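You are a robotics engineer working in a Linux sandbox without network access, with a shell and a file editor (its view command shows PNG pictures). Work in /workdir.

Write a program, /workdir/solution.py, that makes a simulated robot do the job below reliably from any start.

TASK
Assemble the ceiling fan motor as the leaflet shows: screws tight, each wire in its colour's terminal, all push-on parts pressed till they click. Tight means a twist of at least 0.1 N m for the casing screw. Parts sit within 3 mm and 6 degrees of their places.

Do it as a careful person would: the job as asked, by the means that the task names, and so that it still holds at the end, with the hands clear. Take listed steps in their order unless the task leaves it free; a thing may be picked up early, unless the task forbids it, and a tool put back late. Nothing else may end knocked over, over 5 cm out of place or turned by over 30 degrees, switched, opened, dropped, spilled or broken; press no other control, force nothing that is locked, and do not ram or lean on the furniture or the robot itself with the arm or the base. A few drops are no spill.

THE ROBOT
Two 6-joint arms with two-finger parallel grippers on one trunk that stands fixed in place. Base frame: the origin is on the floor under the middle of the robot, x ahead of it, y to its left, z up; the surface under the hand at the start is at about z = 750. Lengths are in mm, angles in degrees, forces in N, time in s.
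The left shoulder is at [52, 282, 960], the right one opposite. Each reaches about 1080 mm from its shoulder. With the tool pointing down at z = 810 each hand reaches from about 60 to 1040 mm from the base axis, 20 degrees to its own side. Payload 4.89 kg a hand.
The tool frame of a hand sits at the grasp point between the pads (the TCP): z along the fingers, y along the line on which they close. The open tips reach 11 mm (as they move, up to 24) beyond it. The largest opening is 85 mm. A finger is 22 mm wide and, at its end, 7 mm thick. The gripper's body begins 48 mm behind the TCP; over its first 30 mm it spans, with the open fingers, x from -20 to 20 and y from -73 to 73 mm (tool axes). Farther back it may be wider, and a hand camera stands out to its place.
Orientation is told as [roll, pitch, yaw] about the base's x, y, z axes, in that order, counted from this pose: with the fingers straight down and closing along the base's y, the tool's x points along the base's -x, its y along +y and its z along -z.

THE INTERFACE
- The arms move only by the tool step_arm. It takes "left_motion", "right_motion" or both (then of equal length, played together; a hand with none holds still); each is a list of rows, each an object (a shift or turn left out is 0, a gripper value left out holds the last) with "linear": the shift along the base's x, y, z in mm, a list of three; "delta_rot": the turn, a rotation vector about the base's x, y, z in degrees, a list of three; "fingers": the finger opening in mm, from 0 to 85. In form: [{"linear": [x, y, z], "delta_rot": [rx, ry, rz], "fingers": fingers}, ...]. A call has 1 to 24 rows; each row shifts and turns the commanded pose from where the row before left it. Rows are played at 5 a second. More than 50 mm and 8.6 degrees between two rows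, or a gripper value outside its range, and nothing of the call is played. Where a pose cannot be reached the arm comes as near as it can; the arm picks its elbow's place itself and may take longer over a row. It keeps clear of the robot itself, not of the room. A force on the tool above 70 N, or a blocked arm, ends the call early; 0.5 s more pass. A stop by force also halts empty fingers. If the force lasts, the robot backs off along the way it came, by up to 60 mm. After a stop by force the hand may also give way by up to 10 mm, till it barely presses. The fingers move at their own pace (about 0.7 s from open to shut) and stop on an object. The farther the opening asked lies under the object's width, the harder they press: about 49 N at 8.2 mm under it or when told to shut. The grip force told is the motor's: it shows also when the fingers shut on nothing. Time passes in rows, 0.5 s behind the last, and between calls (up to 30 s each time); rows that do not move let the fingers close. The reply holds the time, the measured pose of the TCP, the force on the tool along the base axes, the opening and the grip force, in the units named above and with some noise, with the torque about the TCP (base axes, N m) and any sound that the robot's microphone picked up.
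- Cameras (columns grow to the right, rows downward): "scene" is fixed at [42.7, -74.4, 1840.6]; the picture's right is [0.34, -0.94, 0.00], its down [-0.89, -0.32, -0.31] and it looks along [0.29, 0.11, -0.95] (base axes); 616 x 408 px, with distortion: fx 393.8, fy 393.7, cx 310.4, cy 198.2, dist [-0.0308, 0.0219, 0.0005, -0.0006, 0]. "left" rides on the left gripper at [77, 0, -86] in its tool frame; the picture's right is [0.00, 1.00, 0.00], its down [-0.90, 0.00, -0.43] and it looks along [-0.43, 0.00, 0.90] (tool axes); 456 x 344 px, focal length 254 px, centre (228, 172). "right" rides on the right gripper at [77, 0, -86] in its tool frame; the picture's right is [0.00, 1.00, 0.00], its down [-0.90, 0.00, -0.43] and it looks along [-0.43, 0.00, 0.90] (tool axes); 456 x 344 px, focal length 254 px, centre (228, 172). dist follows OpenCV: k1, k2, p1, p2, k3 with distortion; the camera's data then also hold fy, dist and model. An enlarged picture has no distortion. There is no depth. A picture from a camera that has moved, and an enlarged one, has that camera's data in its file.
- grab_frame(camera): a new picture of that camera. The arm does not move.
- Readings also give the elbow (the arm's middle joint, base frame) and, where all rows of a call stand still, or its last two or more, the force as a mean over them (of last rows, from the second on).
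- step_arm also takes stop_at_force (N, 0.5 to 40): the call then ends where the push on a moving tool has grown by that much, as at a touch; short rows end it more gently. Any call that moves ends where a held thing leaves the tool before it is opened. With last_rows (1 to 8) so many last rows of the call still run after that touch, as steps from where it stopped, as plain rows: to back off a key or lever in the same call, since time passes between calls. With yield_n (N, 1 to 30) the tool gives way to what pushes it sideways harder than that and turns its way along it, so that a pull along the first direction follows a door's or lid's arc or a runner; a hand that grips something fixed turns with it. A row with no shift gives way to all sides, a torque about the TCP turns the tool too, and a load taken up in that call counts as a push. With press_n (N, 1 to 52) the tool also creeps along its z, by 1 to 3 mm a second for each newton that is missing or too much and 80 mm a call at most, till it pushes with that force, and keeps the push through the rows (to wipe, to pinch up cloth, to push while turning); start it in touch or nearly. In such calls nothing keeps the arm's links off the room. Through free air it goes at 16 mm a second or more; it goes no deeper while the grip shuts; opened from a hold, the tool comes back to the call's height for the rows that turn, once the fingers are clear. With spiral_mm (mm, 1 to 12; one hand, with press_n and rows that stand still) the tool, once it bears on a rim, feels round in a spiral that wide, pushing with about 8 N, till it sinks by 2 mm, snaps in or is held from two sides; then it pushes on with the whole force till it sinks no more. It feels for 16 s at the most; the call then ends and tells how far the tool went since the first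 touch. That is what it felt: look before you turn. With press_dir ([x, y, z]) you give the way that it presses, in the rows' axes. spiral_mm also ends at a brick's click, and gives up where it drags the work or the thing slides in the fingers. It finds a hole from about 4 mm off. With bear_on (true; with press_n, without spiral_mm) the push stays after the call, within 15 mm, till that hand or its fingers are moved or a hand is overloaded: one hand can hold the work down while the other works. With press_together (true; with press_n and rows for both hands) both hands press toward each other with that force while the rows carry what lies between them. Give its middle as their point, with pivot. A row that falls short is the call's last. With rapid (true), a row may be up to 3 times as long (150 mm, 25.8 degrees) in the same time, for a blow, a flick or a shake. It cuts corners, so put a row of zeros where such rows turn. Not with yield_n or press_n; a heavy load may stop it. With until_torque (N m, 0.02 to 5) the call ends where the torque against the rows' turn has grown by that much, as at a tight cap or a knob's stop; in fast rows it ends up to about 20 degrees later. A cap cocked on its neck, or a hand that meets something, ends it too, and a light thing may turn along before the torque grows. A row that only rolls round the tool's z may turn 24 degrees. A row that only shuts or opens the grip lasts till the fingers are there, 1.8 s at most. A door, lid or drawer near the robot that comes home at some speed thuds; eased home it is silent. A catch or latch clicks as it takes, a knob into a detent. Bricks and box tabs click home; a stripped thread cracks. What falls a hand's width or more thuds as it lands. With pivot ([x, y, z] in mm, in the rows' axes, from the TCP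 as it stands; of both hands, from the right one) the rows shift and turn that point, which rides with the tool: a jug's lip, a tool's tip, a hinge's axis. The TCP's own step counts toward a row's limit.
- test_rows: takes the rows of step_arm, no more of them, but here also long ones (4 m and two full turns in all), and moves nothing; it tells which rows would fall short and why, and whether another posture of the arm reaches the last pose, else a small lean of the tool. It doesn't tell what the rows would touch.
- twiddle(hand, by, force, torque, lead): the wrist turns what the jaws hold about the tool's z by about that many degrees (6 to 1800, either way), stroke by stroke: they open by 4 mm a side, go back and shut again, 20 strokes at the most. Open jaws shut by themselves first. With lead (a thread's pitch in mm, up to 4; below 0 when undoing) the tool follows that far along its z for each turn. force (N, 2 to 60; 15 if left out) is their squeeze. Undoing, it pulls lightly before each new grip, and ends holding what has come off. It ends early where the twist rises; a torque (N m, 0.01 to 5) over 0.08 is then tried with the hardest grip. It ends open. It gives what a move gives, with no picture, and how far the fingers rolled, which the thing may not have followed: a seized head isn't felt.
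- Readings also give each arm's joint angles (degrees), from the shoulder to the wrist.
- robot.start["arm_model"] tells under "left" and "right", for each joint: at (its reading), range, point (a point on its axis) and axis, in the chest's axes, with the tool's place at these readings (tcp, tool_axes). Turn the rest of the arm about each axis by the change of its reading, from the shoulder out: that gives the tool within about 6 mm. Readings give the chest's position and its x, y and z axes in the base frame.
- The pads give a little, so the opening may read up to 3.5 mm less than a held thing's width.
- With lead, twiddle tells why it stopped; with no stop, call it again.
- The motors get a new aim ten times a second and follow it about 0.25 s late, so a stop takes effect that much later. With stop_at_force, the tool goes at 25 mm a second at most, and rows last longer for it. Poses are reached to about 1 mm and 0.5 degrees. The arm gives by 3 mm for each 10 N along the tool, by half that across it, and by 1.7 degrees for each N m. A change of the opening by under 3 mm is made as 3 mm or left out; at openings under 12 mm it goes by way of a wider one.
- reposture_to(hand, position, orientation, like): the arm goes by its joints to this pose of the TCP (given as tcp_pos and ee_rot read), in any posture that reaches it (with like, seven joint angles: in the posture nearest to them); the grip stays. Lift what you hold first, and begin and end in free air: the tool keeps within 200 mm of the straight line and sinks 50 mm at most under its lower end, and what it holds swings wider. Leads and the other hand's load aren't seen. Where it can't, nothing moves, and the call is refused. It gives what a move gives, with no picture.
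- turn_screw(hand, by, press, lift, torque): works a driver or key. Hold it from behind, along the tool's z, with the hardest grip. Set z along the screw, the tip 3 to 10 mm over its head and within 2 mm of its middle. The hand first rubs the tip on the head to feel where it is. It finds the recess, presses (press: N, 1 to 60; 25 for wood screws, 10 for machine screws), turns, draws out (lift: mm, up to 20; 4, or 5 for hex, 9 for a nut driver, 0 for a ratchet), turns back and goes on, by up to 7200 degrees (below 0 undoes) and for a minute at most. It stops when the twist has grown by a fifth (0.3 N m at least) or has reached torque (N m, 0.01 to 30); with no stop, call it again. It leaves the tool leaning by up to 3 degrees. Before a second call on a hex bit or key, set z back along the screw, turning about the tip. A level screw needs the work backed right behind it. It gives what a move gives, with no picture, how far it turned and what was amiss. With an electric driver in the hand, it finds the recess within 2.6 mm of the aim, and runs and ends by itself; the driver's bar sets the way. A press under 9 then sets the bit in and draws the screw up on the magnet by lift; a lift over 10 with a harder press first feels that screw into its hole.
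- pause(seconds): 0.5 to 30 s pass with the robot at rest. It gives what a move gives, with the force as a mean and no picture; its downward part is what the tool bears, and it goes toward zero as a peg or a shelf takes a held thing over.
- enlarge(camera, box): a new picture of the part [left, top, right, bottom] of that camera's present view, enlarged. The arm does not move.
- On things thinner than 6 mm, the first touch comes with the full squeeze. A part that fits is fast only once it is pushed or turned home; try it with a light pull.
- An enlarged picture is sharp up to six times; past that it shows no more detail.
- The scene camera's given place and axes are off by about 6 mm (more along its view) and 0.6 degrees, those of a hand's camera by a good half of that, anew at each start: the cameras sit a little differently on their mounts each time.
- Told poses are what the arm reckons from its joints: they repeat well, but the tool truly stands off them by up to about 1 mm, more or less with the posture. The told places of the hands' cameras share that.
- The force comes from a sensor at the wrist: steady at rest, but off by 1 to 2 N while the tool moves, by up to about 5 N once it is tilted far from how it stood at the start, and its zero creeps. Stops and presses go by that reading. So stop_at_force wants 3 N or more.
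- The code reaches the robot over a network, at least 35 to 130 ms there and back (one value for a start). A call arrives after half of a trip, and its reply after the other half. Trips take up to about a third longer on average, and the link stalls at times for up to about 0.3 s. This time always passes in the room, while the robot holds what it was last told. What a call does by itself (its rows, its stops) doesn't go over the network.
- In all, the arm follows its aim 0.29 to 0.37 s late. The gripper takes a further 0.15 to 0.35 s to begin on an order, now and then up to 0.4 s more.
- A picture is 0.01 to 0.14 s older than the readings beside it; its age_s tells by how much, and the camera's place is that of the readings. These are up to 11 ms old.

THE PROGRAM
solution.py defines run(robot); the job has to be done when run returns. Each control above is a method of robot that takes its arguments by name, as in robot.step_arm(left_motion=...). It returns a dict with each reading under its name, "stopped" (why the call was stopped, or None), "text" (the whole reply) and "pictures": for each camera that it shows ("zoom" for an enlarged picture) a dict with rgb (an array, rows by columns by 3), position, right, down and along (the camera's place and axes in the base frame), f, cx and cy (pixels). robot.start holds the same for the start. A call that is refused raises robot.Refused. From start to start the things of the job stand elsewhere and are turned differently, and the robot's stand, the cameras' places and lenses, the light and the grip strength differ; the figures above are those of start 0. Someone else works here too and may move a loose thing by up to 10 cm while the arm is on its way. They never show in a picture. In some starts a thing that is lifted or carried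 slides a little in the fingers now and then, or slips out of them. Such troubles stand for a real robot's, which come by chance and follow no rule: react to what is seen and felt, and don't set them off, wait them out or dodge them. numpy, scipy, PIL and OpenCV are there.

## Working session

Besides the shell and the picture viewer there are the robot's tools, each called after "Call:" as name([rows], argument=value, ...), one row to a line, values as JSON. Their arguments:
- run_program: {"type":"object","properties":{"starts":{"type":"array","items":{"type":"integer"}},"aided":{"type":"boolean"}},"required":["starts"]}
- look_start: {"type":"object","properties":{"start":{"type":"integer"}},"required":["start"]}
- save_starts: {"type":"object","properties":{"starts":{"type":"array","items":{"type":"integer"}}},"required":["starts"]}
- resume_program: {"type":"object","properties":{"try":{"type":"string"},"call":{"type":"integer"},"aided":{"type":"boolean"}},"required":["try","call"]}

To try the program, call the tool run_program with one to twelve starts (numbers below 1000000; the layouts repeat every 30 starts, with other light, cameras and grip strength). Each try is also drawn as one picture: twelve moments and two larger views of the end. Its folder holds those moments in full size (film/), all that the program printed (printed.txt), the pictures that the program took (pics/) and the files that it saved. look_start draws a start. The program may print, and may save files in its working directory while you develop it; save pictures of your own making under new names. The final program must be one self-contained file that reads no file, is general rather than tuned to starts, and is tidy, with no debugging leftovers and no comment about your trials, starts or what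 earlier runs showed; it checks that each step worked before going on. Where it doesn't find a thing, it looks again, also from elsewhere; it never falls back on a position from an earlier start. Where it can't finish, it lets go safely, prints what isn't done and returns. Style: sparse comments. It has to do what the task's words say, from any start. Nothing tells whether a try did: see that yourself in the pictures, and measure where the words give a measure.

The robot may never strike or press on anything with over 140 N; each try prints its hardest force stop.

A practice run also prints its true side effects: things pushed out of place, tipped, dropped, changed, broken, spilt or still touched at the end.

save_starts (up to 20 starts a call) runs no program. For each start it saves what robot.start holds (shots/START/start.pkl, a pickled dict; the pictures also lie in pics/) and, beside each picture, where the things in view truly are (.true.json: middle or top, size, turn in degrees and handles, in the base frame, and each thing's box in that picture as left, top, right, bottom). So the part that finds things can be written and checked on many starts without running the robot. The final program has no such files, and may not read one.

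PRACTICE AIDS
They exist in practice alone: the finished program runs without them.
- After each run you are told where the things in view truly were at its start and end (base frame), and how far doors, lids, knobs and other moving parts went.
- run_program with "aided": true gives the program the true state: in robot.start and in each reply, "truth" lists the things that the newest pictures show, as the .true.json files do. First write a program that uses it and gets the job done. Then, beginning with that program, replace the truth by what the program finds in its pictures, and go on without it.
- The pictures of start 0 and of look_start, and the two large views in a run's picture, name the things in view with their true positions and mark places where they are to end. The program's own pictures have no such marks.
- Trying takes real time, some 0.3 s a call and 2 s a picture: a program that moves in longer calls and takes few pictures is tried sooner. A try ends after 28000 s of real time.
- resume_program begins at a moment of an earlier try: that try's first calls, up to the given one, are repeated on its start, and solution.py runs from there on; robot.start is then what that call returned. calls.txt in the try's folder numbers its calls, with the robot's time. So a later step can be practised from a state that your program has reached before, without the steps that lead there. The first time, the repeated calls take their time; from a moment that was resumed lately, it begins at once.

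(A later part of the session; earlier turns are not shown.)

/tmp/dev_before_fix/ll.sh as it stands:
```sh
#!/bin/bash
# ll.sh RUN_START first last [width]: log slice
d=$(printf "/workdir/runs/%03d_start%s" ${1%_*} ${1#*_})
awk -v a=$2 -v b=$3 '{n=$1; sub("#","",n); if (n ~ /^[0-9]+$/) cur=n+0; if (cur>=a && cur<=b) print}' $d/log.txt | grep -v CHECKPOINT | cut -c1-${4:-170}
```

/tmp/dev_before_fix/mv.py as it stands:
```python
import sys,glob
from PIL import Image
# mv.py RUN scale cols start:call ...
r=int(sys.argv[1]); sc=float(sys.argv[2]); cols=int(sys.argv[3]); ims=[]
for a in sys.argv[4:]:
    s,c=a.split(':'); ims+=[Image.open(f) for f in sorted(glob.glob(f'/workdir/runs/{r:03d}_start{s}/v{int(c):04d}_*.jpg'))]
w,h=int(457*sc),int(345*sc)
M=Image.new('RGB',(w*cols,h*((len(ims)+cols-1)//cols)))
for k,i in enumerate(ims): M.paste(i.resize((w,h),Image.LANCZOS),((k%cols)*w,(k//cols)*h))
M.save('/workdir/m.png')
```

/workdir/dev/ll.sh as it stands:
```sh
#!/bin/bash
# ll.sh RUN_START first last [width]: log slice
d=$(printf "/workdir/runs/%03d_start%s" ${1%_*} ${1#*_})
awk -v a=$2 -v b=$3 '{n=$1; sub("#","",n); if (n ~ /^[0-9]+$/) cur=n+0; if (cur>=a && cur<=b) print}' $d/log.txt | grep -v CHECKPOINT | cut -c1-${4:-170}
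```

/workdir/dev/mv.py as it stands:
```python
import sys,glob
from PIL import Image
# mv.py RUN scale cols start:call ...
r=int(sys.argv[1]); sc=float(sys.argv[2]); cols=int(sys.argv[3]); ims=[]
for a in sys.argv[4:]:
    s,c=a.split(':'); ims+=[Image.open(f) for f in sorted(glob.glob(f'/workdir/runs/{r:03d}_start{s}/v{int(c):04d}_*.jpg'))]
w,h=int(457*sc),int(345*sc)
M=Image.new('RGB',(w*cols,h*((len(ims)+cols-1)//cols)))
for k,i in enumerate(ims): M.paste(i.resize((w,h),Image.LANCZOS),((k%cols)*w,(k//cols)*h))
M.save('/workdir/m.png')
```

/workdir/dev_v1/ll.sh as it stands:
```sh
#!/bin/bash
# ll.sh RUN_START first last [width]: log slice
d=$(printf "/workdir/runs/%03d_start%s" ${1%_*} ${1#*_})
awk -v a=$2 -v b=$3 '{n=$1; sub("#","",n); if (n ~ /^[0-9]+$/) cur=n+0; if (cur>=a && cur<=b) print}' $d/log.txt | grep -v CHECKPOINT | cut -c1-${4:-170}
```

Call:
run_program(starts=[11,13,14,15,17,18,19], aided=true)

```text
start 11: the program ran to its end; ended at 376 s after 205 calls; force stops 0; side effects: none; picture: runs/035_start11/film.png
truly, at the start (base frame, mm): fan rotor middle [624.0, -255.0, 773.0], turned -90.0 degrees; wound stator middle [454.0, -245.0, 828.0], turned -70.0 degrees; brass spacer middle [368.0, 381.0, 770.0], turned 82.0 degrees; upper fan casing middle [589.0, 235.0, 784.0], turned -65.0 degrees; stop collar middle [414.0, 110.0, 775.0], turned -90.0 degrees; red-sealed bearing middle [414.0, 305.0, 775.0], turned -90.0 degrees; blue-sealed bearing middle [414.0, 235.0, 775.0], turned -90.0 degrees; casing screw middle [368.0, -29.0, 766.0], turned 29.0 degrees; casing screw middle [352.0, 196.0, 754.0], turned 138.0 degrees; casing screw middle [345.0, -243.0, 754.0], turned -158.0 degrees; nylon terminal holder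 middle [403.0, -108.0, 771.0], turned -78.0 degrees; running capacitor middle [435.0, -351.0, 775.0], turned -149.0 degrees; red wire tail middle [574.0, -370.0, 798.0], turned -90.0 degrees; blue wire tail middle [484.0, -370.0, 798.0], turned -90.0 degrees; black wire tail middle [529.0, -370.0, 798.0], turned -90.0 degrees; rubber shaft cap middle [725.0, -364.0, 770.0], turned -8.0 degrees
truly, at the end (base frame, mm): fan rotor middle [624.0, -255.0, 773.0], turned -90.0 degrees; wound stator middle [454.0, -245.0, 828.0], turned -70.0 degrees; brass spacer middle [368.0, 381.0, 770.0], turned 82.0 degrees; upper fan casing middle [589.0, 235.0, 784.0], turned -65.0 degrees; stop collar middle [414.0, 110.0, 775.0], turned -90.0 degrees; red-sealed bearing middle [414.0, 305.0, 775.0], turned -90.0 degrees; blue-sealed bearing middle [414.0, 235.0, 775.0], turned -90.0 degrees; casing screw middle [663.0, 97.0, 772.0], turned 89.0 degrees; casing screw middle [524.0, -326.0, 772.0], turned 87.0 degrees; casing screw middle [503.0, 100.0, 772.0], turned 0.0 degrees; nylon terminal holder middle [403.0, -108.0, 771.0], turned -78.0 degrees; running capacitor middle [435.0, -351.0, 775.0], turned -149.0 degrees; red wire tail middle [574.0, -370.0, 798.0], turned -90.0 degrees; blue wire tail middle [484.0, -370.0, 798.0], turned -90.0 degrees; black wire tail middle [529.0, -370.0, 798.0], turned -90.0 degrees; rubber shaft cap middle [725.0, -364.0, 770.0], turned -8.0 degrees

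start 13: the program ran to its end; ended at 158 s after 91 calls; force stops 0; side effects: none; picture: runs/035_start13/film.png
truly, at the start (base frame, mm): fan rotor middle [574.0, -105.0, 773.0], turned -90.0 degrees; wound stator middle [404.0, -95.0, 828.0], turned -70.0 degrees; brass spacer middle [296.0, 137.0, 763.0], turned -101.0 degrees; upper fan casing middle [561.0, 474.0, 784.0], turned 74.0 degrees; stop collar middle [364.0, 260.0, 775.0], turned -90.0 degrees; red-sealed bearing middle [364.0, 455.0, 775.0], turned -90.0 degrees; blue-sealed bearing middle [364.0, 385.0, 775.0], turned -90.0 degrees; casing screw middle [478.0, 314.0, 766.0], turned -123.0 degrees; casing screw middle [294.0, 380.0, 754.0], turned 152.0 degrees; casing screw middle [534.0, 231.0, 766.0], turned 23.0 degrees; nylon terminal holder middle [353.0, 42.0, 771.0], turned -78.0 degrees; running capacitor middle [340.0, -206.0, 775.0], turned -68.0 degrees; red wire tail middle [524.0, -220.0, 798.0], turned -90.0 degrees; blue wire tail middle [434.0, -220.0, 798.0], turned -90.0 degrees; black wire tail middle [479.0, -220.0, 798.0], turned -90.0 degrees; rubber shaft cap middle [645.0, -228.0, 770.0], turned 57.0 degrees
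truly, at the end (base frame, mm): fan rotor middle [574.0, -105.0, 773.0], turned -90.0 degrees; wound stator middle [404.0, -95.0, 828.0], turned -70.0 degrees; brass spacer middle [614.0, 250.0, 770.0], turned 179.0 degrees; upper fan casing middle [561.0, 474.0, 784.0], turned 74.0 degrees; stop collar middle [364.0, 260.0, 775.0], turned -90.0 degrees; red-sealed bearing middle [364.0, 455.0, 775.0], turned -90.0 degrees; blue-sealed bearing middle [364.0, 385.0, 775.0], turned -90.0 degrees; casing screw middle [478.0, 314.0, 766.0], turned -123.0 degrees; casing screw middle [294.0, 380.0, 754.0], turned 152.0 degrees; casing screw middle [534.0, 231.0, 766.0], turned 23.0 degrees; nylon terminal holder middle [353.0, 42.0, 771.0], turned -78.0 degrees; lower fan casing middle [514.0, 110.0, 777.0], turned -90.0 degrees; fan job board middle [494.0, 110.0, 763.0], turned -90.0 degrees; fan leaflet middle [802.0, 29.0, 883.0], turned -91.0 degrees

start 14: the program ran to its end; ended at 292 s after 162 calls; force stops 0; side effects: none; picture: runs/035_start14/film.png
truly, at the start (base frame, mm): fan rotor middle [474.0, -255.0, 773.0], turned -90.0 degrees; wound stator middle [304.0, -245.0, 828.0], turned -70.0 degrees; brass spacer middle [186.0, 230.0, 761.0], turned -92.0 degrees; upper fan casing middle [462.0, 334.0, 784.0], turned 43.0 degrees; stop collar middle [264.0, 110.0, 775.0], turned -90.0 degrees; red-sealed bearing middle [264.0, 305.0, 775.0], turned -90.0 degrees; blue-sealed bearing middle [264.0, 235.0, 775.0], turned -90.0 degrees; casing screw middle [275.0, -24.0, 766.0], turned -132.0 degrees; casing screw middle [231.0, 167.0, 766.0], turned -157.0 degrees; nylon terminal holder middle [253.0, -108.0, 771.0],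 turned -78.0 degrees; running capacitor middle [339.0, -399.0, 776.0], turned 61.0 degrees; red wire tail middle [424.0, -370.0, 798.0], turned -90.0 degrees; blue wire tail middle [334.0, -370.0, 798.0], turned -90.0 degrees; black wire tail middle [379.0, -370.0, 798.0], turned -90.0 degrees; rubber shaft cap middle [552.0, -365.0, 770.0], turned 167.0 degrees; red screwdriver middle [379.0, -445.0, 777.0], turned -180.0 degrees
truly, at the end (base frame, mm): fan rotor middle [474.0, -255.0, 773.0], turned -90.0 degrees; wound stator middle [304.0, -245.0, 828.0], turned -70.0 degrees; brass spacer middle [354.0, 101.0, 770.0], turned -109.0 degrees; upper fan casing middle [462.0, 334.0, 784.0], turned 43.0 degrees; stop collar middle [264.0, 110.0, 775.0], turned -90.0 degrees; red-sealed bearing middle [264.0, 305.0, 775.0], turned -90.0 degrees; blue-sealed bearing middle [264.0, 235.0, 775.0], turned -90.0 degrees; casing screw middle [275.0, -24.0, 766.0], turned -132.0 degrees; casing screw middle [185.0, 296.0, 754.0], turned -20.0 degrees; casing screw middle [231.0, 167.0, 766.0], turned -157.0 degrees; nylon terminal holder middle [253.0, -108.0, 771.0], turned -78.0 degrees; running capacitor middle [513.0, 120.0, 785.0], turned 126.0 degrees; red wire tail middle [424.0, -370.0, 798.0], turned -90.0 degrees; blue wire tail middle [334.0, -370.0, 798.0], turned -90.0 degrees; black wire tail middle [379.0, -370.0, 798.0], turned -90.0 degrees; rubber shaft cap middle [552.0, -365.0, 770.0], turned 167.0 degrees

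start 15: the program ran to its end; ended at 157 s after 91 calls; force stops 0; side effects: none; picture: runs/035_start15/film.png
truly, at the start (base frame, mm): fan rotor middle [640.0, -232.0, 771.0], turned 76.0 degrees; wound stator middle [354.0, -95.0, 828.0], turned -70.0 degrees; brass spacer middle [323.0, 518.0, 770.0], turned -35.0 degrees; upper fan casing middle [489.0, 385.0, 784.0], turned -65.0 degrees; stop collar middle [314.0, 260.0, 775.0], turned -90.0 degrees; red-sealed bearing middle [314.0, 455.0, 775.0], turned -90.0 degrees; blue-sealed bearing middle [314.0, 385.0, 775.0], turned -90.0 degrees; casing screw middle [273.0, 291.0, 766.0], turned 116.0 degrees; nylon terminal holder middle [326.0, 51.0, 771.0], turned -88.0 degrees; running capacitor middle [268.0, -213.0, 775.0], turned 70.0 degrees; red wire tail middle [474.0, -220.0, 798.0], turned -90.0 degrees; blue wire tail middle [384.0, -220.0, 798.0], turned -90.0 degrees; black wire tail middle [429.0, -220.0, 798.0], turned -90.0 degrees; rubber shaft cap middle [587.0, 45.0, 770.0], turned -86.0 degrees; red screwdriver middle [429.0, -295.0, 777.0], turned -180.0 degrees; fan leaflet middle [767.0, 126.0, 883.0], turned -90.0 degrees
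truly, at the end (base frame, mm): fan rotor middle [543.0, -110.0, 773.0], turned 166.0 degrees; wound stator middle [354.0, -95.0, 828.0], turned -70.0 degrees; brass spacer middle [323.0, 518.0, 770.0], turned -35.0 degrees; upper fan casing middle [489.0, 385.0, 784.0], turned -65.0 degrees; stop collar middle [314.0, 260.0, 775.0], turned -90.0 degrees; red-sealed bearing middle [314.0, 455.0, 775.0], turned -90.0 degrees; blue-sealed bearing middle [314.0, 385.0, 775.0], turned -90.0 degrees; casing screw middle [273.0, 432.0, 766.0], turned 171.0 degrees; casing screw middle [273.0, 291.0, 766.0], turned 116.0 degrees; casing screw middle [342.0, 148.0, 766.0], turned 60.0 degrees; nylon terminal holder middle [326.0, 51.0, 771.0], turned -88.0 degrees; running capacitor middle [268.0, -213.0, 775.0], turned 70.0 degrees; red wire tail middle [474.0, -220.0, 798.0], turned -90.0 degrees; blue wire tail middle [384.0, -220.0, 798.0], turned -90.0 degrees; black wire tail middle [429.0, -220.0, 798.0], turned -90.0 degrees; rubber shaft cap middle [587.0, 45.0, 770.0], turned -86.0 degrees

start 17: the program ran to its end; ended at 275 s after 167 calls; force stops 0; side effects: none; picture: runs/035_start17/film.png
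truly, at the start (base frame, mm): fan rotor middle [474.0, -205.0, 773.0], turned -90.0 degrees; wound stator middle [304.0, -195.0, 828.0], turned -70.0 degrees; brass spacer middle [188.0, 381.0, 761.0], turned -89.0 degrees; upper fan casing middle [494.0, 355.0, 784.0], turned -8.0 degrees; stop collar middle [264.0, 160.0, 775.0], turned -90.0 degrees; red-sealed bearing middle [264.0, 355.0, 775.0], turned -90.0 degrees; blue-sealed bearing middle [264.0, 285.0, 775.0], turned -90.0 degrees; casing screw middle [281.0, 197.0, 766.0], turned 94.0 degrees; casing screw middle [261.0, 128.0, 766.0], turned -139.0 degrees; nylon terminal holder middle [246.0, -39.0, 771.0], turned 146.0 degrees; running capacitor middle [241.0, -329.0, 776.0], turned 3.0 degrees; red wire tail middle [424.0, -320.0, 798.0], turned -90.0 degrees; blue wire tail middle [334.0, -320.0, 798.0], turned -90.0 degrees; rubber shaft cap middle [522.0, -406.0, 770.0], turned -86.0 degrees; fan leaflet middle [721.0, 8.0, 883.0], turned -89.0 degrees; red screwdriver middle [379.0, -395.0, 777.0], turned -180.0 degrees
truly, at the end (base frame, mm): fan rotor middle [474.0, -205.0, 773.0], turned -90.0 degrees; wound stator middle [304.0, -195.0, 828.0], turned -70.0 degrees; brass spacer middle [514.0, 151.0, 770.0], turned 72.0 degrees; upper fan casing middle [494.0, 355.0, 784.0], turned -8.0 degrees; stop collar middle [264.0, 160.0, 775.0], turned -90.0 degrees; red-sealed bearing middle [264.0, 355.0, 775.0], turned -90.0 degrees; blue-sealed bearing middle [264.0, 285.0, 775.0], turned -90.0 degrees; casing screw middle [281.0, 197.0, 766.0], turned 94.0 degrees; casing screw middle [192.0, 177.0, 754.0], turned 45.0 degrees; casing screw middle [261.0, 128.0, 766.0], turned -139.0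 degrees; nylon terminal holder middle [246.0, -39.0, 771.0], turned 146.0 degrees; running capacitor middle [373.0, 171.0, 785.0], turned 34.0 degrees; red wire tail middle [424.0, -320.0, 798.0], turned -90.0 degrees; blue wire tail middle [334.0, -320.0, 798.0], turned -90.0 degrees; rubber shaft cap middle [522.0, -406.0, 770.0], turned -86.0 degrees

start 18: the program ran to its end; ended at 244 s after 138 calls; force stops 0; side effects: none; picture: runs/035_start18/film.png
truly, at the start (base frame, mm): fan rotor middle [474.0, -205.0, 773.0], turned -90.0 degrees; wound stator middle [237.0, -188.0, 824.0], turned -100.0 degrees; brass spacer middle [196.0, 335.0, 758.0], turned 66.0 degrees; upper fan casing middle [454.0, 251.0, 784.0], turned -12.0 degrees; stop collar middle [264.0, 160.0, 775.0], turned -90.0 degrees; red-sealed bearing middle [264.0, 355.0, 775.0], turned -90.0 degrees; blue-sealed bearing middle [264.0, 285.0, 775.0], turned -90.0 degrees; nylon terminal holder middle [229.0, -22.0, 771.0], turned -163.0 degrees; running capacitor middle [286.0, -346.0, 776.0], turned -162.0 degrees; red wire tail middle [424.0, -320.0, 798.0], turned -90.0 degrees; blue wire tail middle [334.0, -320.0, 798.0], turned -90.0 degrees; black wire tail middle [379.0, -320.0, 798.0], turned -90.0 degrees; rubber shaft cap middle [577.0, -307.0, 770.0], turned 132.0 degrees; fan leaflet middle [735.0, 41.0, 883.0], turned -87.0 degrees; lower fan casing middle [414.0, 10.0, 777.0], turned -90.0 degrees; fan job board middle [394.0, 10.0, 763.0], turned -90.0 degrees
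truly, at the end (base frame, mm): fan rotor middle [474.0, -205.0, 773.0], turned -90.0 degrees; wound stator middle [336.0, 148.0, 823.0], turned 170.0 degrees; brass spacer middle [354.0, -130.0, 770.0], turned 51.0 degrees; upper fan casing middle [454.0, 251.0, 784.0], turned -12.0 degrees; stop collar middle [263.0, 160.0, 775.0], turned -91.0 degrees; red-sealed bearing middle [264.0, 355.0, 775.0], turned -90.0 degrees; blue-sealed bearing middle [264.0, 285.0, 775.0], turned -90.0 degrees; casing screw middle [231.0, 167.0, 766.0], turned 69.0 degrees; casing screw middle [286.0, 48.0, 766.0], turned -75.0 degrees; casing screw middle [299.0, 288.0, 766.0], turned 125.0 degrees; nylon terminal holder middle [229.0, -22.0, 771.0], turned -163.0 degrees; running capacitor middle [286.0, -346.0, 776.0], turned -162.0 degrees; red wire tail middle [424.0, -320.0, 798.0], turned -90.0 degrees; blue wire tail middle [334.0, -320.0, 798.0], turned -90.0 degrees; black wire tail middle [379.0, -320.0, 798.0], turned -90.0 degrees; rubber shaft cap middle [353.0, -250.0, 770.0], turned 132.0 degrees

start 19: the program ran to its end; ended at 1305 s after 811 calls; force stops 0; side effects: none; picture: runs/035_start19/film.png
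truly, at the start (base frame, mm): fan rotor middle [581.0, -180.0, 773.0], turned -179.0 degrees; wound stator middle [404.0, -195.0, 828.0], turned -70.0 degrees; brass spacer middle [316.0, 219.0, 770.0], turned -65.0 degrees; upper fan casing middle [539.0, 285.0, 784.0], turned -65.0 degrees; stop collar middle [364.0, 160.0, 775.0], turned -90.0 degrees; red-sealed bearing middle [364.0, 355.0, 775.0], turned -90.0 degrees; blue-sealed bearing middle [364.0, 285.0, 775.0], turned -90.0 degrees; casing screw middle [348.0, 198.0, 766.0], turned 176.0 degrees; nylon terminal holder middle [304.0, -39.0, 770.0], turned -95.0 degrees; running capacitor middle [343.0, -333.0, 775.0], turned -130.0 degrees; red wire tail middle [524.0, -320.0, 798.0], turned -90.0 degrees; blue wire tail middle [434.0, -320.0, 798.0], turned -90.0 degrees; black wire tail middle [479.0, -320.0, 798.0], turned -90.0 degrees; rubber shaft cap middle [666.0, -334.0, 770.0], turned -92.0 degrees; lower fan casing middle [514.0, 10.0, 777.0], turned -90.0 degrees; fan job board middle [494.0, 10.0, 763.0], turned -90.0 degrees
truly, at the end (base frame, mm): fan rotor middle [581.0, -180.0, 773.0], turned -179.0 degrees; wound stator middle [404.0, -195.0, 828.0], turned -70.0 degrees; brass spacer middle [316.0, 219.0, 770.0], turned -65.0 degrees; upper fan casing middle [539.0, 285.0, 784.0], turned -65.0 degrees; stop collar middle [608.0, 127.0, 767.0], turned 37.0 degrees; red-sealed bearing middle [364.0, 355.0, 775.0], turned -90.0 degrees; blue-sealed bearing middle [364.0, 285.0, 775.0], turned -90.0 degrees; casing screw middle [615.0, 150.0, 766.0], turned 22.0 degrees; casing screw middle [382.0, 208.0, 766.0], turned -10.0 degrees; casing screw middle [493.0, -274.0, 772.0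], turned 60.0 degrees; nylon terminal holder middle [440.0, 150.0, 771.0], turned -180.0 degrees; running capacitor middle [343.0, -333.0, 775.0], turned -130.0 degrees; red wire tail middle [524.0, -320.0, 798.0], turned -90.0 degrees; blue wire tail middle [434.0, -320.0, 798.0], turned -90.0 degrees; black wire tail middle [479.0, -320.0, 798.0], turned -90.0 degrees; rubber shaft cap middle [666.0, -334.0, 770.0], turned -92.0 degrees
```

```bash
cd /workdir; for s in 11 13 14 15 17 18; do echo == $s; grep -E "^#.* (STEP|TROUBLE|FAILED|pick|inspect|HELD|in hand|wider)" runs/035_start$s/log.txt | cut -c1-135; done
```

```text
== 11
#54 t62 STEP screw
#59 t98 inspect screw right <345.4,-243.9,751.6 t80.4 b-65 y-67.1> 0.63
#60 t98 pick screw right <339.4,-243.9,775.7 t180.0 b0 y-179.9> 23.05 35.05 143.04
#79 t138 inspect screw left <503.4,99.7,765.8 t84.5 b-89 y-84.4> 0.76
#80 t138 pick screw left <503.2,109.1,788.0 t180.0 b0 y91.2> 5.70 17.70 2.96
#89 t159 TROUBLE Trouble('the screw slipped out')
#94 t165 inspect screw left <519.1,104.5,765.3 t81.7 b-81 y-82.1> 0.79
#95 t165 pick screw left <517.5,113.8,788.0 t180.0 b0 y99.4> 5.70 17.70 2.69
#104 t184 in hand screw <-10.1,0.6,21.1 t98.3 b180 y-1.8> <-10.1,0.3,20.4 t98.8 b180 y-1.8> 0.91
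#115 t205 in hand screw <-3.5,-0.5,29.7 t179.5 b-99 y71.2> <-3.6,-0.2,29.2 t179.9 b-161 y-53.4> 0.83
#115 t205 HELD screw <566.5,-40.1,914.7 t0.4 b-56 y-91.7>
#120 t214 STEP screw
#127 t229 inspect screw left <367.3,-29.5,766.2 t80.4 b-151 y-151.7> 0.75
#128 t229 pick screw left <375.5,-25.0,788.0 t180.0 b0 y-151.3> 5.70 12.50 21.79
#136 t248 in hand screw <9.7,-0.3,20.1 t99.5 b-0 y179.4> <9.4,-0.2,20.5 t99.8 b-0 y179.5> 0.88
#147 t269 in hand screw <-3.7,-0.7,29.0 t179.6 b21 y-48.7> <-3.8,-0.2,28.5 t179.6 b-141 y-11.4> 0.85
#147 t269 HELD screw <566.7,-40.6,915.2 t0.1 b-163 y-90.1>
#152 t278 STEP screw
#158 t291 inspect screw left <352.4,195.6,754.6 t81.8 b-96 y-97.3> 0.77
#159 t291 pick screw left <344.4,195.6,775.8 t180.0 b0 y-179.9> 22.20 34.20 266.17
#177 t320 inspect screw left <463.7,139.3,766.6 t84.0 b-87 y-86.2> 0.74
#178 t320 pick screw left <463.2,148.8,788.0 t180.0 b0 y92.7> 5.70 17.70 2.91
#187 t338 in hand screw <-8.9,-0.5,19.6 t96.1 b-180 y1.4> <-8.7,-0.1,19.1 t96.9 b-180 y1.3> 0.90
#198 t360 in hand screw <-3.9,0.6,29.5 t179.4 b-140 y-8.7> <-4.5,0.3,28.7 t178.9 b172 y-105.2> 0.75
#198 t360 HELD screw <568.4,-39.8,915.6 t1.2 b7 y-89.0>
== 13
#54 t67 STEP spacer
#60 t109 inspect spacer left <296.0,136.6,764.2 t38.3 b170 y-10.8> 0.69
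#72 t120 pick spacer right <279.2,139.7,785.9 t141.7 b-10 y-95.8> 22.80 36.80 12.40
#83 t144 in hand spacer <-0.6,-0.1,28.2 t179.7 b-25 y-135.1> <-0.7,0.2,28.2 t178.3 b-103 y68.7> 0.93
#83 t144 HELD spacer <514.4,110.0,915.2 t1.9 b-82 y-86.0>
== 14
#54 t60 STEP capacitor
#59 t96 inspect capacitor right <338.5,-399.4,774.9 t91.2 b151 y151.5> 0.80
#60 t96 pick capacitor right <338.5,-399.4,789.5 t180.0 b0 y-119.1> 46.52 58.52 115.07
#79 t138 inspect capacitor left <521.8,120.6,774.9 t90.7 b90 y86.2> 0.73
#80 t138 pick capacitor left <521.7,111.6,791.7 t180.0 b0 y-90.2> 27 39 2.99
#90 t161 in hand capacitor <-9.2,-0.3,15.9 t89.3 b-180 y-3.7> <-9.6,0.1,16.1 t89.4 b-180 y-3.7> 0.91
#101 t183 in hand capacitor <0.1,-1.0,28.6 t179.9 b-172 y-78.5> <0.4,-0.3,29.3 t179.1 b-163 y-60.1> 0.82
#101 t183 HELD capacitor <413.5,-40.5,914.1 t0.8 b-38 y-93.7>
#106 t192 STEP spacer
#113 t200 inspect spacer right <186.4,229.6,760.0 t90.4 b178 y175.1> 0.61
#114 t200 pick spacer right <186.4,229.6,777.0 t180.0 b0 y177.9> 22.20 34.20 100.07
#134 t239 inspect spacer left <353.9,99.8,772.6 t87.2 b-90 y-93.3> 0.77
#135 t239 pick spacer left <353.9,110.3,789.1 t180.0 b0 y-90.0> 22.80 34.80 3.00
#144 t258 in hand spacer <10.9,0.8,17.1 t92.9 b-0 y175.8> <10.7,0.1,17.5 t91.4 b-0 y175.7> 0.80
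#155 t278 in hand spacer <-0.6,-0.8,28.7 t179.7 b139 y-175.6> <0.3,-0.0,28.7 t179.4 b-59 y147.8> 0.94
#155 t278 HELD spacer <413.9,-40.1,914.2 t0.4 b-92 y-94.5>
== 15
#54 t62 STEP rotor
#59 t99 inspect rotor right <642.7,-231.7,782.2 t8.1 b-1 y1.6> 0.81
#60 t99 pick rotor right <712.5,-231.7,790.4 t171.9 b179 y-91.1> 12.40 26.40 3.26
#68 t115 TROUBLE Trouble('the rotor slipped out')
#74 t122 inspect rotor right <641.9,-231.5,782.2 t8.1 b0 y0.0> 0.80
#75 t122 pick rotor right <574.5,-231.5,790.5 t171.9 b-180 y90.0> 12.40 26.40 3.01
#84 t142 in hand rotor <0.3,67.8,-1.6 t179.7 b25 y139.3> <-0.6,68.1,-1.7 t179.8 b130 y-10.2> 0.70
#84 t142 HELD rotor <464.5,178.5,945.2 t0.3 b118 y90.1>
== 17
#54 t62 STEP spacer
#72 t109 inspect spacer left <188.4,380.9,760.9 t90.7 b1 y-4.8> 0.79
#85 t118 pick spacer left <190.8,380.3,780.1 t150.0 b166 y-13.9> 25.75 37.75 105.53
#104 t149 inspect spacer left <453.7,191.1,772.3 t90.5 b180 y175.5> 0.76
#105 t149 pick spacer left <464.2,191.0,789.4 t180.0 b0 y179.5> 22.80 34.80 0.02
#114 t166 in hand spacer <10.1,0.1,16.7 t89.9 b0 y175.9> <10.6,-0.2,16.6 t90.0 b0 y175.8> 0.91
#125 t187 in hand spacer <-0.2,-0.9,27.4 t179.7 b29 y-36.1> <0.5,-0.0,27.2 t179.1 b-172 y-78.5> 0.94
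#125 t187 HELD spacer <413.6,9.1,916.6 t0.8 b-2 y-94.6>
#130 t196 STEP capacitor
#138 t214 inspect capacitor left <241.1,-329.5,775.4 t90.2 b-87 y-92.4> 0.84
#139 t214 pick capacitor left <240.6,-320.5,792.1 t180.0 b0 y92.8> 27 39 2.91
#149 t238 in hand capacitor <-8.8,-0.3,16.3 t89.8 b-180 y-4.9> <-9.1,-0.1,16.5 t89.5 b-180 y-5.0> 0.86
#160 t260 in hand capacitor <-0.1,-0.2,28.6 t179.8 b-52 y161.6> <-0.1,-0.0,29.6 t180.0 b109 y122.7> 0.89
#160 t260 HELD capacitor <414.0,8.8,913.9 t0.3 b-65 y-95.3>
== 18
#54 t66 STEP spacer
#72 t114 inspect spacer left <196.7,335.2,758.7 t1.3 b-151 y-0.0> 0.77
#76 t122 pick spacer right <196.2,334.9,786.2 t180.0 b0 y-165.0> 22.80 36.80 0.50
#88 t148 in hand spacer <-0.3,0.5,27.6 t178.7 b-38 y-91.2> <0.4,0.2,28.0 t178.7 b-152 y41.7> 0.97
#88 t148 HELD spacer <413.3,10.0,914.7 t1.1 b-33 y-14.9>
#93 t157 STEP rubber cap
#99 t166 inspect rubber cap right <577.0,-307.4,779.2 t0.9 b-176 y-0.0> 0.89
#100 t166 pick rubber cap right <576.7,-307.4,796.2 t180.0 b0 y180.0> 24 38 0.00
#109 t184 in hand rubber cap <-0.3,-0.4,17.8 t179.1 b-17 y-33.0> <-0.8,0.0,18.6 t179.5 b83 y165.8> 0.75
#109 t184 HELD rubber cap <415.5,10.2,923.7 t0.5 b97 y0.0>
#114 t195 STEP stator
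#120 t203 inspect stator right <244.5,-188.4,786.9 t11.9 b176 y166.2> 0.78
#121 t203 pick stator right <228.7,-187.2,862.3 t168.1 b-4 y-98.8> 16 30 6.16
#131 t225 in hand stator <0.8,0.0,77.2 t179.8 b-96 y-115.8> <0.4,0.2,77.3 t179.7 b-65 y-53.0> 0.80
#131 t225 HELD stator <414.5,9.6,865.6 t0.6 b124 y75.9>
```

```bash
cd /workdir; grep -E "^#.* (STEP|TROUBLE|FAILED|pick|inspect|HELD|in hand|wider|spot screw )" runs/035_start19/log.txt | cut -c1-150
```

```text
#54 t59 spot screw (([-210.0,319.0] 0.42) ([-161.0,196.0] 0.41) ([-210.0,386.0] 0.35) ([-209.0,9.0] 0.34) ([-204.0,-8.0] 0.31))
#54 t59 STEP terminal holder
#59 t93 inspect terminal holder right <300.2,-45.0,778.8 t25.1 b-180 y-5.3> 0.75
#60 t93 pick terminal holder right <295.5,-45.1,788.8 t154.9 b0 y-84.1> 23.50 37.50 11.06
#69 t118 in hand terminal holder <-0.1,-0.4,10.7 t179.7 b-81 y106.8> <0.6,0.2,11.3 t179.5 b-51 y168.1> 0.77
#69 t118 HELD terminal holder <514.2,10.1,933.1 t0.7 b-136 y-89.6>
#75 t131 STEP screw
#92 t149 inspect screw right <314.1,328.8,764.4 t89.0 b-179 y176.7> 0.82
#93 t149 pick screw right <323.6,328.9,788.2 t180.0 b0 y-179.4> 5.70 17.70 16.56
#102 t168 TROUBLE Trouble('the screw slipped out')
#109 t181 inspect screw left <379.0,75.6,762.3 t80.4 b2 y1.4> 0.02
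#113 t186 spot screw (([-128.0,186.0] 0.55) ([-163.0,188.0] 0.35) ([-207.0,373.0] 0.34) ([-219.0,-74.0] 0.32) ([-225.0,-46.0] 0.31))
#118 t194 inspect screw left <383.8,203.7,767.4 t81.7 b-65 y-67.3> 0.58
#119 t194 pick screw left <379.9,212.2,788.2 t180.0 b0 y114.6> 5.70 12.50 20.67
#124 t206 TROUBLE Trouble('a finger met something beside the screw')
#130 t212 inspect screw left <383.8,203.6,768.0 t78.3 b-67 y-67.1> 0.61
#131 t212 pick screw left <383.8,203.7,788.1 t180.0 b0 y158.2> 21.72 33.72 112.14
#149 t242 inspect screw left <605.2,148.5,766.6 t27.9 b25 y28.5> 0.39
#153 t247 spot screw (([106.0,141.0] 0.40) ([187.0,-84.0] 0.29) ([92.0,134.0] 0.26))
#158 t255 inspect screw left <605.5,149.4,768.2 t26.4 b14 y14.4> 0.38
#165 t272 inspect screw right <703.5,-54.2,791.3 t84.1 b13 y13.4> 0.45
#172 t287 inspect screw left <604.4,149.5,768.7 t27.5 b-1 y0.0> 0.37
#178 t295 inspect screw left <348.8,198.8,766.8 t79.6 b51 y56.1> 0.72
#179 t295 pick screw left <342.9,191.6,788.2 t180.0 b0 y-129.1> 5.70 17.70 14.94
#187 t314 in hand screw <-9.7,0.2,19.8 t100.4 b-180 y5.4> <-9.0,0.2,20.7 t100.3 b-180 y5.4> 0.92
#196 t332 in hand screw <-4.5,-1.0,29.4 t179.7 b-14 y-112.5> <-4.2,-0.3,29.4 t179.0 b-95 y83.8> 0.85
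#196 t332 HELD screw <518.3,9.3,915.5 t1.0 b-85 y-85.2>
#201 t341 STEP screw
#218 t358 inspect screw right <297.1,400.0,755.4 t79.2 b71 y72.7> 0.64
#219 t358 pick screw right <289.1,400.6,776.0 t180.0 b0 y175.6> 22.94 34.94 133.19
#227 t374 TROUBLE Trouble('the screw slipped out')
#243 t384 inspect screw right <296.0,380.9,754.3 t81.0 b105 y112.2> 0.67
#244 t384 pick screw right <288.3,378.8,776.1 t180.0 b0 y-164.7> 22.05 34.05 134.09
#264 t423 inspect screw left <613.7,150.4,776.3 t77.9 b90 y89.5> 0.77
#265 t423 pick screw left <613.6,141.1,791.6 t180.0 b0 y-90.4> 5.70 17.70 2.99
#270 t437 TROUBLE Trouble('a finger met something beside the screw')
#276 t445 inspect screw left <611.6,150.3,776.2 t77.2 b94 y92.4> 0.78
#277 t445 pick screw left <611.6,150.2,793.6 t180.0 b0 y93.8> 10.46 22.46 102.87
#282 t459 TROUBLE Trouble('a finger met something beside the screw')
#288 t466 inspect screw left <611.8,150.5,775.8 t77.3 b94 y92.6> 0.77
#289 t466 pick screw left <611.8,150.5,793.1 t180.0 b0 y108.7> 15.32 27.32 107.32
#307 t496 inspect screw left <614.7,150.7,776.5 t76.6 b93 y93.7> 0.77
#308 t496 pick screw left <614.7,150.7,793.8 t180.0 b0 y107.7> 15.33 27.33 107.34
#326 t528 inspect screw left <615.1,150.5,775.9 t76.2 b93 y91.6> 0.75
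#327 t528 pick screw left <615.1,150.5,793.2 t180.0 b0 y107.6> 15.30 27.30 107.34
#339 t551 TROUBLE Trouble('the screw offers no good grip')
#345 t558 inspect screw left <615.0,150.0,775.5 t77.1 b92 y91.3> 0.76
#346 t558 pick screw left <615.0,149.9,792.8 t180.0 b0 y106.9> 15.32 27.32 107.38
#363 t587 inspect screw left <613.8,151.2,776.4 t75.9 b92 y90.7> 0.77
#364 t587 pick screw left <613.8,151.1,793.7 t180.0 b0 y107.0> 15.28 27.28 107.35
#381 t617 inspect screw left <613.9,150.4,775.9 t76.3 b90 y90.1> 0.79
#382 t617 pick screw left <613.9,150.3,793.2 t180.0 b0 y105.4> 15.31 27.31 107.41
#394 t640 TROUBLE Trouble('the screw offers no good grip')
#400 t647 inspect screw left <614.9,151.2,775.4 t75.8 b90 y89.5> 0.79
#401 t647 pick screw left <614.9,155.2,792.8 t180.0 b0 y-90.0> 10.46 22.46 107.00
#406 t660 TROUBLE Trouble('a finger met something beside the screw')
#406 t660 FAILED screw Stuck('a finger met something beside the screw')
#406 t660 STEP screw
#412 t669 inspect screw left <614.8,151.1,776.2 t75.0 b90 y91.6> 0.76
#413 t669 pick screw left <614.8,151.0,793.5 t180.0 b0 y105.0> 15.30 27.30 107.40
#431 t700 inspect screw left <614.4,150.2,775.8 t74.2 b91 y84.7> 0.72
#432 t700 pick screw left <614.4,150.2,793.0 t180.0 b0 y105.5> 15.13 27.13 107.36
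#449 t730 inspect screw left <614.6,150.6,775.9 t74.9 b91 y91.2> 0.77
#450 t730 pick screw left <614.6,150.5,793.1 t180.0 b0 y105.6> 15.28 27.28 107.38
#462 t753 TROUBLE Trouble('the screw offers no good grip')
#468 t760 inspect screw left <614.7,150.2,774.9 t74.7 b91 y87.6> 0.76
#469 t760 pick screw left <614.7,150.2,792.2 t180.0 b0 y105.6> 15.22 27.22 107.37
#487 t790 inspect screw left <614.3,150.5,775.3 t69.4 b93 y98.1> 0.70
#488 t790 pick screw left <614.3,150.4,792.5 t180.0 b0 y108.1> 15.16 27.16 107.14
#506 t820 inspect screw left <613.7,149.9,775.9 t73.6 b89 y87.6> 0.73
#507 t820 pick screw left <613.7,149.9,793.2 t180.0 b0 y-105.8> 15.26 27.26 107.34
#519 t843 TROUBLE Trouble('the screw offers no good grip')
#525 t851 inspect screw left <613.7,150.4,775.4 t72.0 b90 y87.3> 0.80
#526 t851 pick screw left <613.7,150.3,792.6 t180.0 b0 y-105.5> 15.23 27.23 107.31
#544 t881 inspect screw left <615.2,150.2,770.7 t50.7 b90 y87.5> 0.57
#545 t881 pick screw left <615.2,150.1,788.3 t180.0 b0 y-90.1> 10.45 22.45 103.00
#548 t893 TROUBLE Trouble('a finger met something beside the screw')
#554 t900 inspect screw left <615.3,150.0,770.2 t51.5 b90 y81.1> 0.59
#555 t900 pick screw left <615.3,150.0,788.0 t180.0 b0 y180.0> 22.63 34.63 106.26
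#573 t927 inspect screw left <613.2,151.7,767.7 t81.4 b96 y96.5> 0.49
#577 t932 spot screw (([101.0,136.0] 0.53) ([187.0,-84.0] 0.28) ([193.0,-69.0] 0.26) ([190.0,-51.0] 0.21))
#582 t940 inspect screw left <613.5,151.8,767.3 t83.1 b93 y93.1> 0.50
#589 t957 inspect screw right <703.6,-51.6,788.7 t80.7 b7 y7.3> 0.48
#595 t966 inspect screw right <726.3,-31.1,692.1 t80.4 b-15 y-14.5> 0.51
#600 t974 inspect screw right <718.6,-42.2,724.1 t83.1 b-2 y-1.8> 0.49
#605 t983 inspect screw right <299.3,-58.2,760.2 t81.1 b1 y2.8> 0.32
#611 t991 inspect screw right <301.3,-48.4,745.2 t66.8 b-0 y-2.4> 0.31
#617 t998 inspect screw right <298.6,-108.1,761.3 t80.7 b11 y11.4> 0.28
#623 t1013 inspect screw left <366.2,207.2,778.9 t78.4 b21 y21.6> 0.10
#639 t1032 inspect screw right <299.1,403.0,760.1 t88.2 b0 y0.4> 0.31
#656 t1047 inspect screw right <299.9,27.2,748.3 t84.3 b2 y1.6> 0.31
#663 t1056 inspect screw right <299.1,-10.6,761.3 t87.8 b-0 y0.0> 0.31
#669 t1073 inspect screw left <309.4,216.5,756.6 t91.2 b177 y-2.6> 0.25
#686 t1091 spot screw (([99.0,131.0] 0.57) ([-132.0,198.0] 0.39) ([95.0,149.0] 0.29) ([-199.0,224.0] 0.29) ([185.0,-102.0] 0.23))
#693 t1108 inspect screw left <613.2,152.0,767.5 t85.4 b95 y95.6> 0.55
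#694 t1108 pick screw left <613.2,151.9,788.2 t180.0 b0 y110.5> 15.45 27.45 107.37
#712 t1138 inspect screw left <615.8,152.5,767.4 t80.5 b89 y89.8> 0.59
#713 t1138 pick screw left <615.8,152.4,788.2 t180.0 b0 y-106.4> 15.38 27.38 107.45
#725 t1161 TROUBLE Trouble('the screw offers no good grip')
#731 t1169 inspect screw left <615.6,152.1,767.2 t83.6 b87 y85.7> 0.59
#732 t1169 pick screw left <615.6,152.1,788.2 t180.0 b0 y-108.4> 15.43 27.43 107.43
#750 t1199 inspect screw left <615.8,152.8,767.0 t80.8 b88 y87.5> 0.61
#751 t1199 pick screw left <615.8,152.7,788.2 t180.0 b0 y-106.8> 15.40 27.40 107.44
#769 t1229 inspect screw left <616.0,152.4,765.9 t82.6 b88 y89.1> 0.64
#770 t1229 pick screw left <616.0,152.3,788.2 t180.0 b0 y-106.8> 15.41 27.41 107.47
#781 t1252 TROUBLE Trouble('the screw offers no good grip')
#787 t1260 inspect screw left <612.9,151.0,766.8 t83.5 b83 y83.1> 0.72
#788 t1260 pick screw left <612.9,150.9,788.2 t180.0 b0 y-111.6> 15.43 27.43 107.32
#804 t1289 inspect screw left <615.8,150.6,766.1 t79.9 b76 y73.7> 0.69
#805 t1289 pick screw left <613.5,141.6,788.2 t180.0 b0 y-103.9> 5.70 17.70 2.54
#809 t1300 TROUBLE Trouble('a finger met something beside the screw')
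#809 t1300 FAILED screw Stuck('a finger met something beside the screw')
```

```bash
cd /workdir; bash dev/ll.sh 35_19 92 149 175 | grep -v "^   truth casing" | head -70; python3 dev/mv.py 35 0.9 3 19:118 19:130 19:149 19:264 19:804
```

```text
#92 t149 inspect screw right <314.1,328.8,764.4 t89.0 b-179 y176.7> 0.82
#93 t149 pick screw right <323.6,328.9,788.2 t180.0 b0 y-179.4> 5.70 17.70 16.56
  94 R3  f=18 p[323.1,329.0,804.1] r[0.0,0.0,0.6] F[0.6,0.5,1.0] op17.9 g0 
  95 R2  p[322.9,328.7,801.9] r[0.0,0.0,0.6] F[-0.1,0.3,0.8] op17.9 g0 
  96 R2  p[323.1,328.9,800.8] r[0.0,0.0,0.6] F[-0.2,0.2,0.5] op17.9 g0 
  97 R9 stop_at_force=4 p[322.9,328.8,786.4] r[0.0,0.0,0.6] F[0.3,0.6,1.4] op17.9 g0 TOUCH
  98 R1  f=0 p[322.9,328.8,786.4] r[0.0,0.0,0.6] F[0.1,0.8,1.0] op4.7 g56 
  99 R1  p[322.9,328.8,786.4] r[0.0,0.0,0.6] F[0.2,0.3,1.3] op4.7 g55 
  100 R5  p[323.0,329.1,811.4] r[0.0,0.0,0.6] F[0.2,0.9,-0.1] op4.7 g56 
  101 R24  p[393.2,70.3,854.3] r[14.9,10.8,-35.4] F[-0.1,0.1,0.2] op0.0 g46 stopped in row 11 (right hand): the held thing left the tool; the commanded pose is now the measure
  102 R3  p[393.2,70.3,854.3] r[14.9,10.8,-35.4] F[-0.6,0.4,0.0] op0.0 g47 
#102 t168 TROUBLE Trouble('the screw slipped out')
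  103 R19  p[428.7,-360.4,1438.3] r[-0.1,-0.1,-0.1] F[-0.5,0.4,0.5] op0.0 g46 
  105 L24  f=85 p[454.8,84.0,857.4] r[-0.1,-0.1,0.1] F[0.6,-0.4,1.0] op85.0 g0 
  106 L1  p[454.8,84.0,857.5] r[-0.1,-0.1,0.1] F[0.6,-0.3,1.4] op85.0 g0 
  108 L6  f=85 p[389.1,83.1,841.9] r[-0.1,-0.1,0.1] F[0.5,-0.4,0.2] op85.0 g0 
#109 t181 inspect screw left <379.0,75.6,762.3 t80.4 b2 y1.4> 0.02
  110 L8  f=85 p[440.0,82.5,1040.6] r[-0.1,14.1,0.0] F[0.4,0.3,0.6] op85.0 g0 
#113 t186 spot screw (([-128.0,186.0] 0.55) ([-163.0,188.0] 0.35) ([-207.0,373.0] 0.34) ([-219.0,-74.0] 0.32) ([-225.0,-46.0] 0.31))
  115 L11  f=85 p[454.4,196.1,862.1] r[0.2,0.0,0.0] F[0.4,-0.5,0.7] op85.0 g0 
  117 L6  f=85 p[389.8,195.9,846.6] r[-0.2,0.2,0.0] F[0.1,-0.1,0.2] op85.0 g0 
#118 t194 inspect screw left <383.8,203.7,767.4 t81.7 b-65 y-67.3> 0.58
#119 t194 pick screw left <379.9,212.2,788.2 t180.0 b0 y114.6> 5.70 12.50 20.67
  120 L10  f=12 p[379.7,212.2,815.3] r[-0.1,-0.3,-65.5] F[0.6,-0.8,1.0] op12.9 g0 
  121 L2  p[379.4,212.2,806.8] r[0.3,0.0,-65.4] F[0.1,-0.4,0.3] op12.9 g0 
  122 L2  p[380.2,213.0,806.7] r[0.3,0.0,-65.4] F[0.6,-0.4,1.1] op12.9 g0 
  123 L12 stop_at_force=4 p[380.7,211.9,801.7] r[-0.4,0.1,-65.4] F[0.7,-0.1,1.7] op12.9 g0 TOUCH
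  124 L1  p[379.5,212.5,806.1] r[0.3,0.0,-65.4] F[-0.4,-0.4,-0.2] op12.9 g0 
#124 t206 TROUBLE Trouble('a finger met something beside the screw')
  126 L1  p[379.6,212.2,838.3] r[0.4,-0.1,-65.4] F[0.7,-0.4,-0.3] op12.9 g0 
  127 L12  f=85 p[451.4,203.4,855.6] r[0.0,0.2,0.3] F[-0.2,-0.1,-0.2] op85.0 g0 
  129 L6  f=85 p[386.9,204.1,839.8] r[-0.1,0.1,-0.2] F[0.4,-0.2,0.8] op85.0 g0 
#130 t212 inspect screw left <383.8,203.6,768.0 t78.3 b-67 y-67.1> 0.61
#131 t212 pick screw left <383.8,203.7,788.1 t180.0 b0 y158.2> 21.72 33.72 112.14
  132 L4  f=34 p[384.0,203.5,815.5] r[-0.2,-0.1,-21.6] F[0.3,-0.1,0.7] op33.9 g0 
  133 L2  p[384.0,203.6,807.8] r[-0.2,-0.2,-21.6] F[0.0,-0.5,0.6] op33.9 g0 
  134 L2  p[383.1,204.1,806.8] r[0.4,0.2,-22.0] F[0.6,-0.8,0.9] op33.9 g0 
  135 L10 stop_at_force=4 p[384.6,203.7,788.7] r[-0.2,-0.2,-22.0] F[0.1,-0.1,0.5] op33.9 g0 
  136 L1  f=0 p[384.7,204.1,787.8] r[-0.2,-0.2,-22.0] F[0.4,0.0,0.8] op26.9 g59 
  137 L1  p[384.7,204.1,787.8] r[-0.2,-0.2,-22.0] F[0.6,-0.2,0.8] op26.9 g58 
  138 L5  p[384.4,204.0,813.1] r[-0.2,-0.2,-22.0] F[0.3,0.2,-0.2] op26.9 g59 
  139 L10  p[615.2,150.0,804.6] r[0.4,0.1,-45.3] F[-0.2,0.0,0.6] op26.9 g59 
  140 L14 stop_at_force=5.0 p[615.0,150.4,787.6] r[-0.1,0.0,-45.3] F[0.1,-0.3,0.3] op25.4 g59 TOUCH
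  141 L1  p[615.0,150.4,789.0] r[-0.1,0.0,-45.3] F[0.3,-0.1,0.1] op25.4 g58 
  142 L1  f=33 p[615.0,150.4,789.1] r[-0.1,0.0,-45.3] F[0.3,-0.1,0.2] op33.5 g0 
  143 L2  p[615.0,150.4,806.4] r[-0.1,0.0,-45.3] F[-0.2,-0.8,-0.1] op33.5 g0 
  145 L1  p[614.4,150.5,836.1] r[-0.1,0.0,-45.3] F[0.1,0.0,-0.1] op33.5 g0 
  146 L11  f=85 p[682.3,150.5,962.9] r[0.1,0.0,0.4] F[0.3,-0.5,0.3] op85.0 g0 
  148 L9  f=85 p[616.8,150.7,842.0] r[-0.4,0.1,-0.1] F[-0.2,-0.2,0.6] op85.0 g0 
#149 t242 inspect screw left <605.2,148.5,766.6 t27.9 b25 y28.5> 0.39
```

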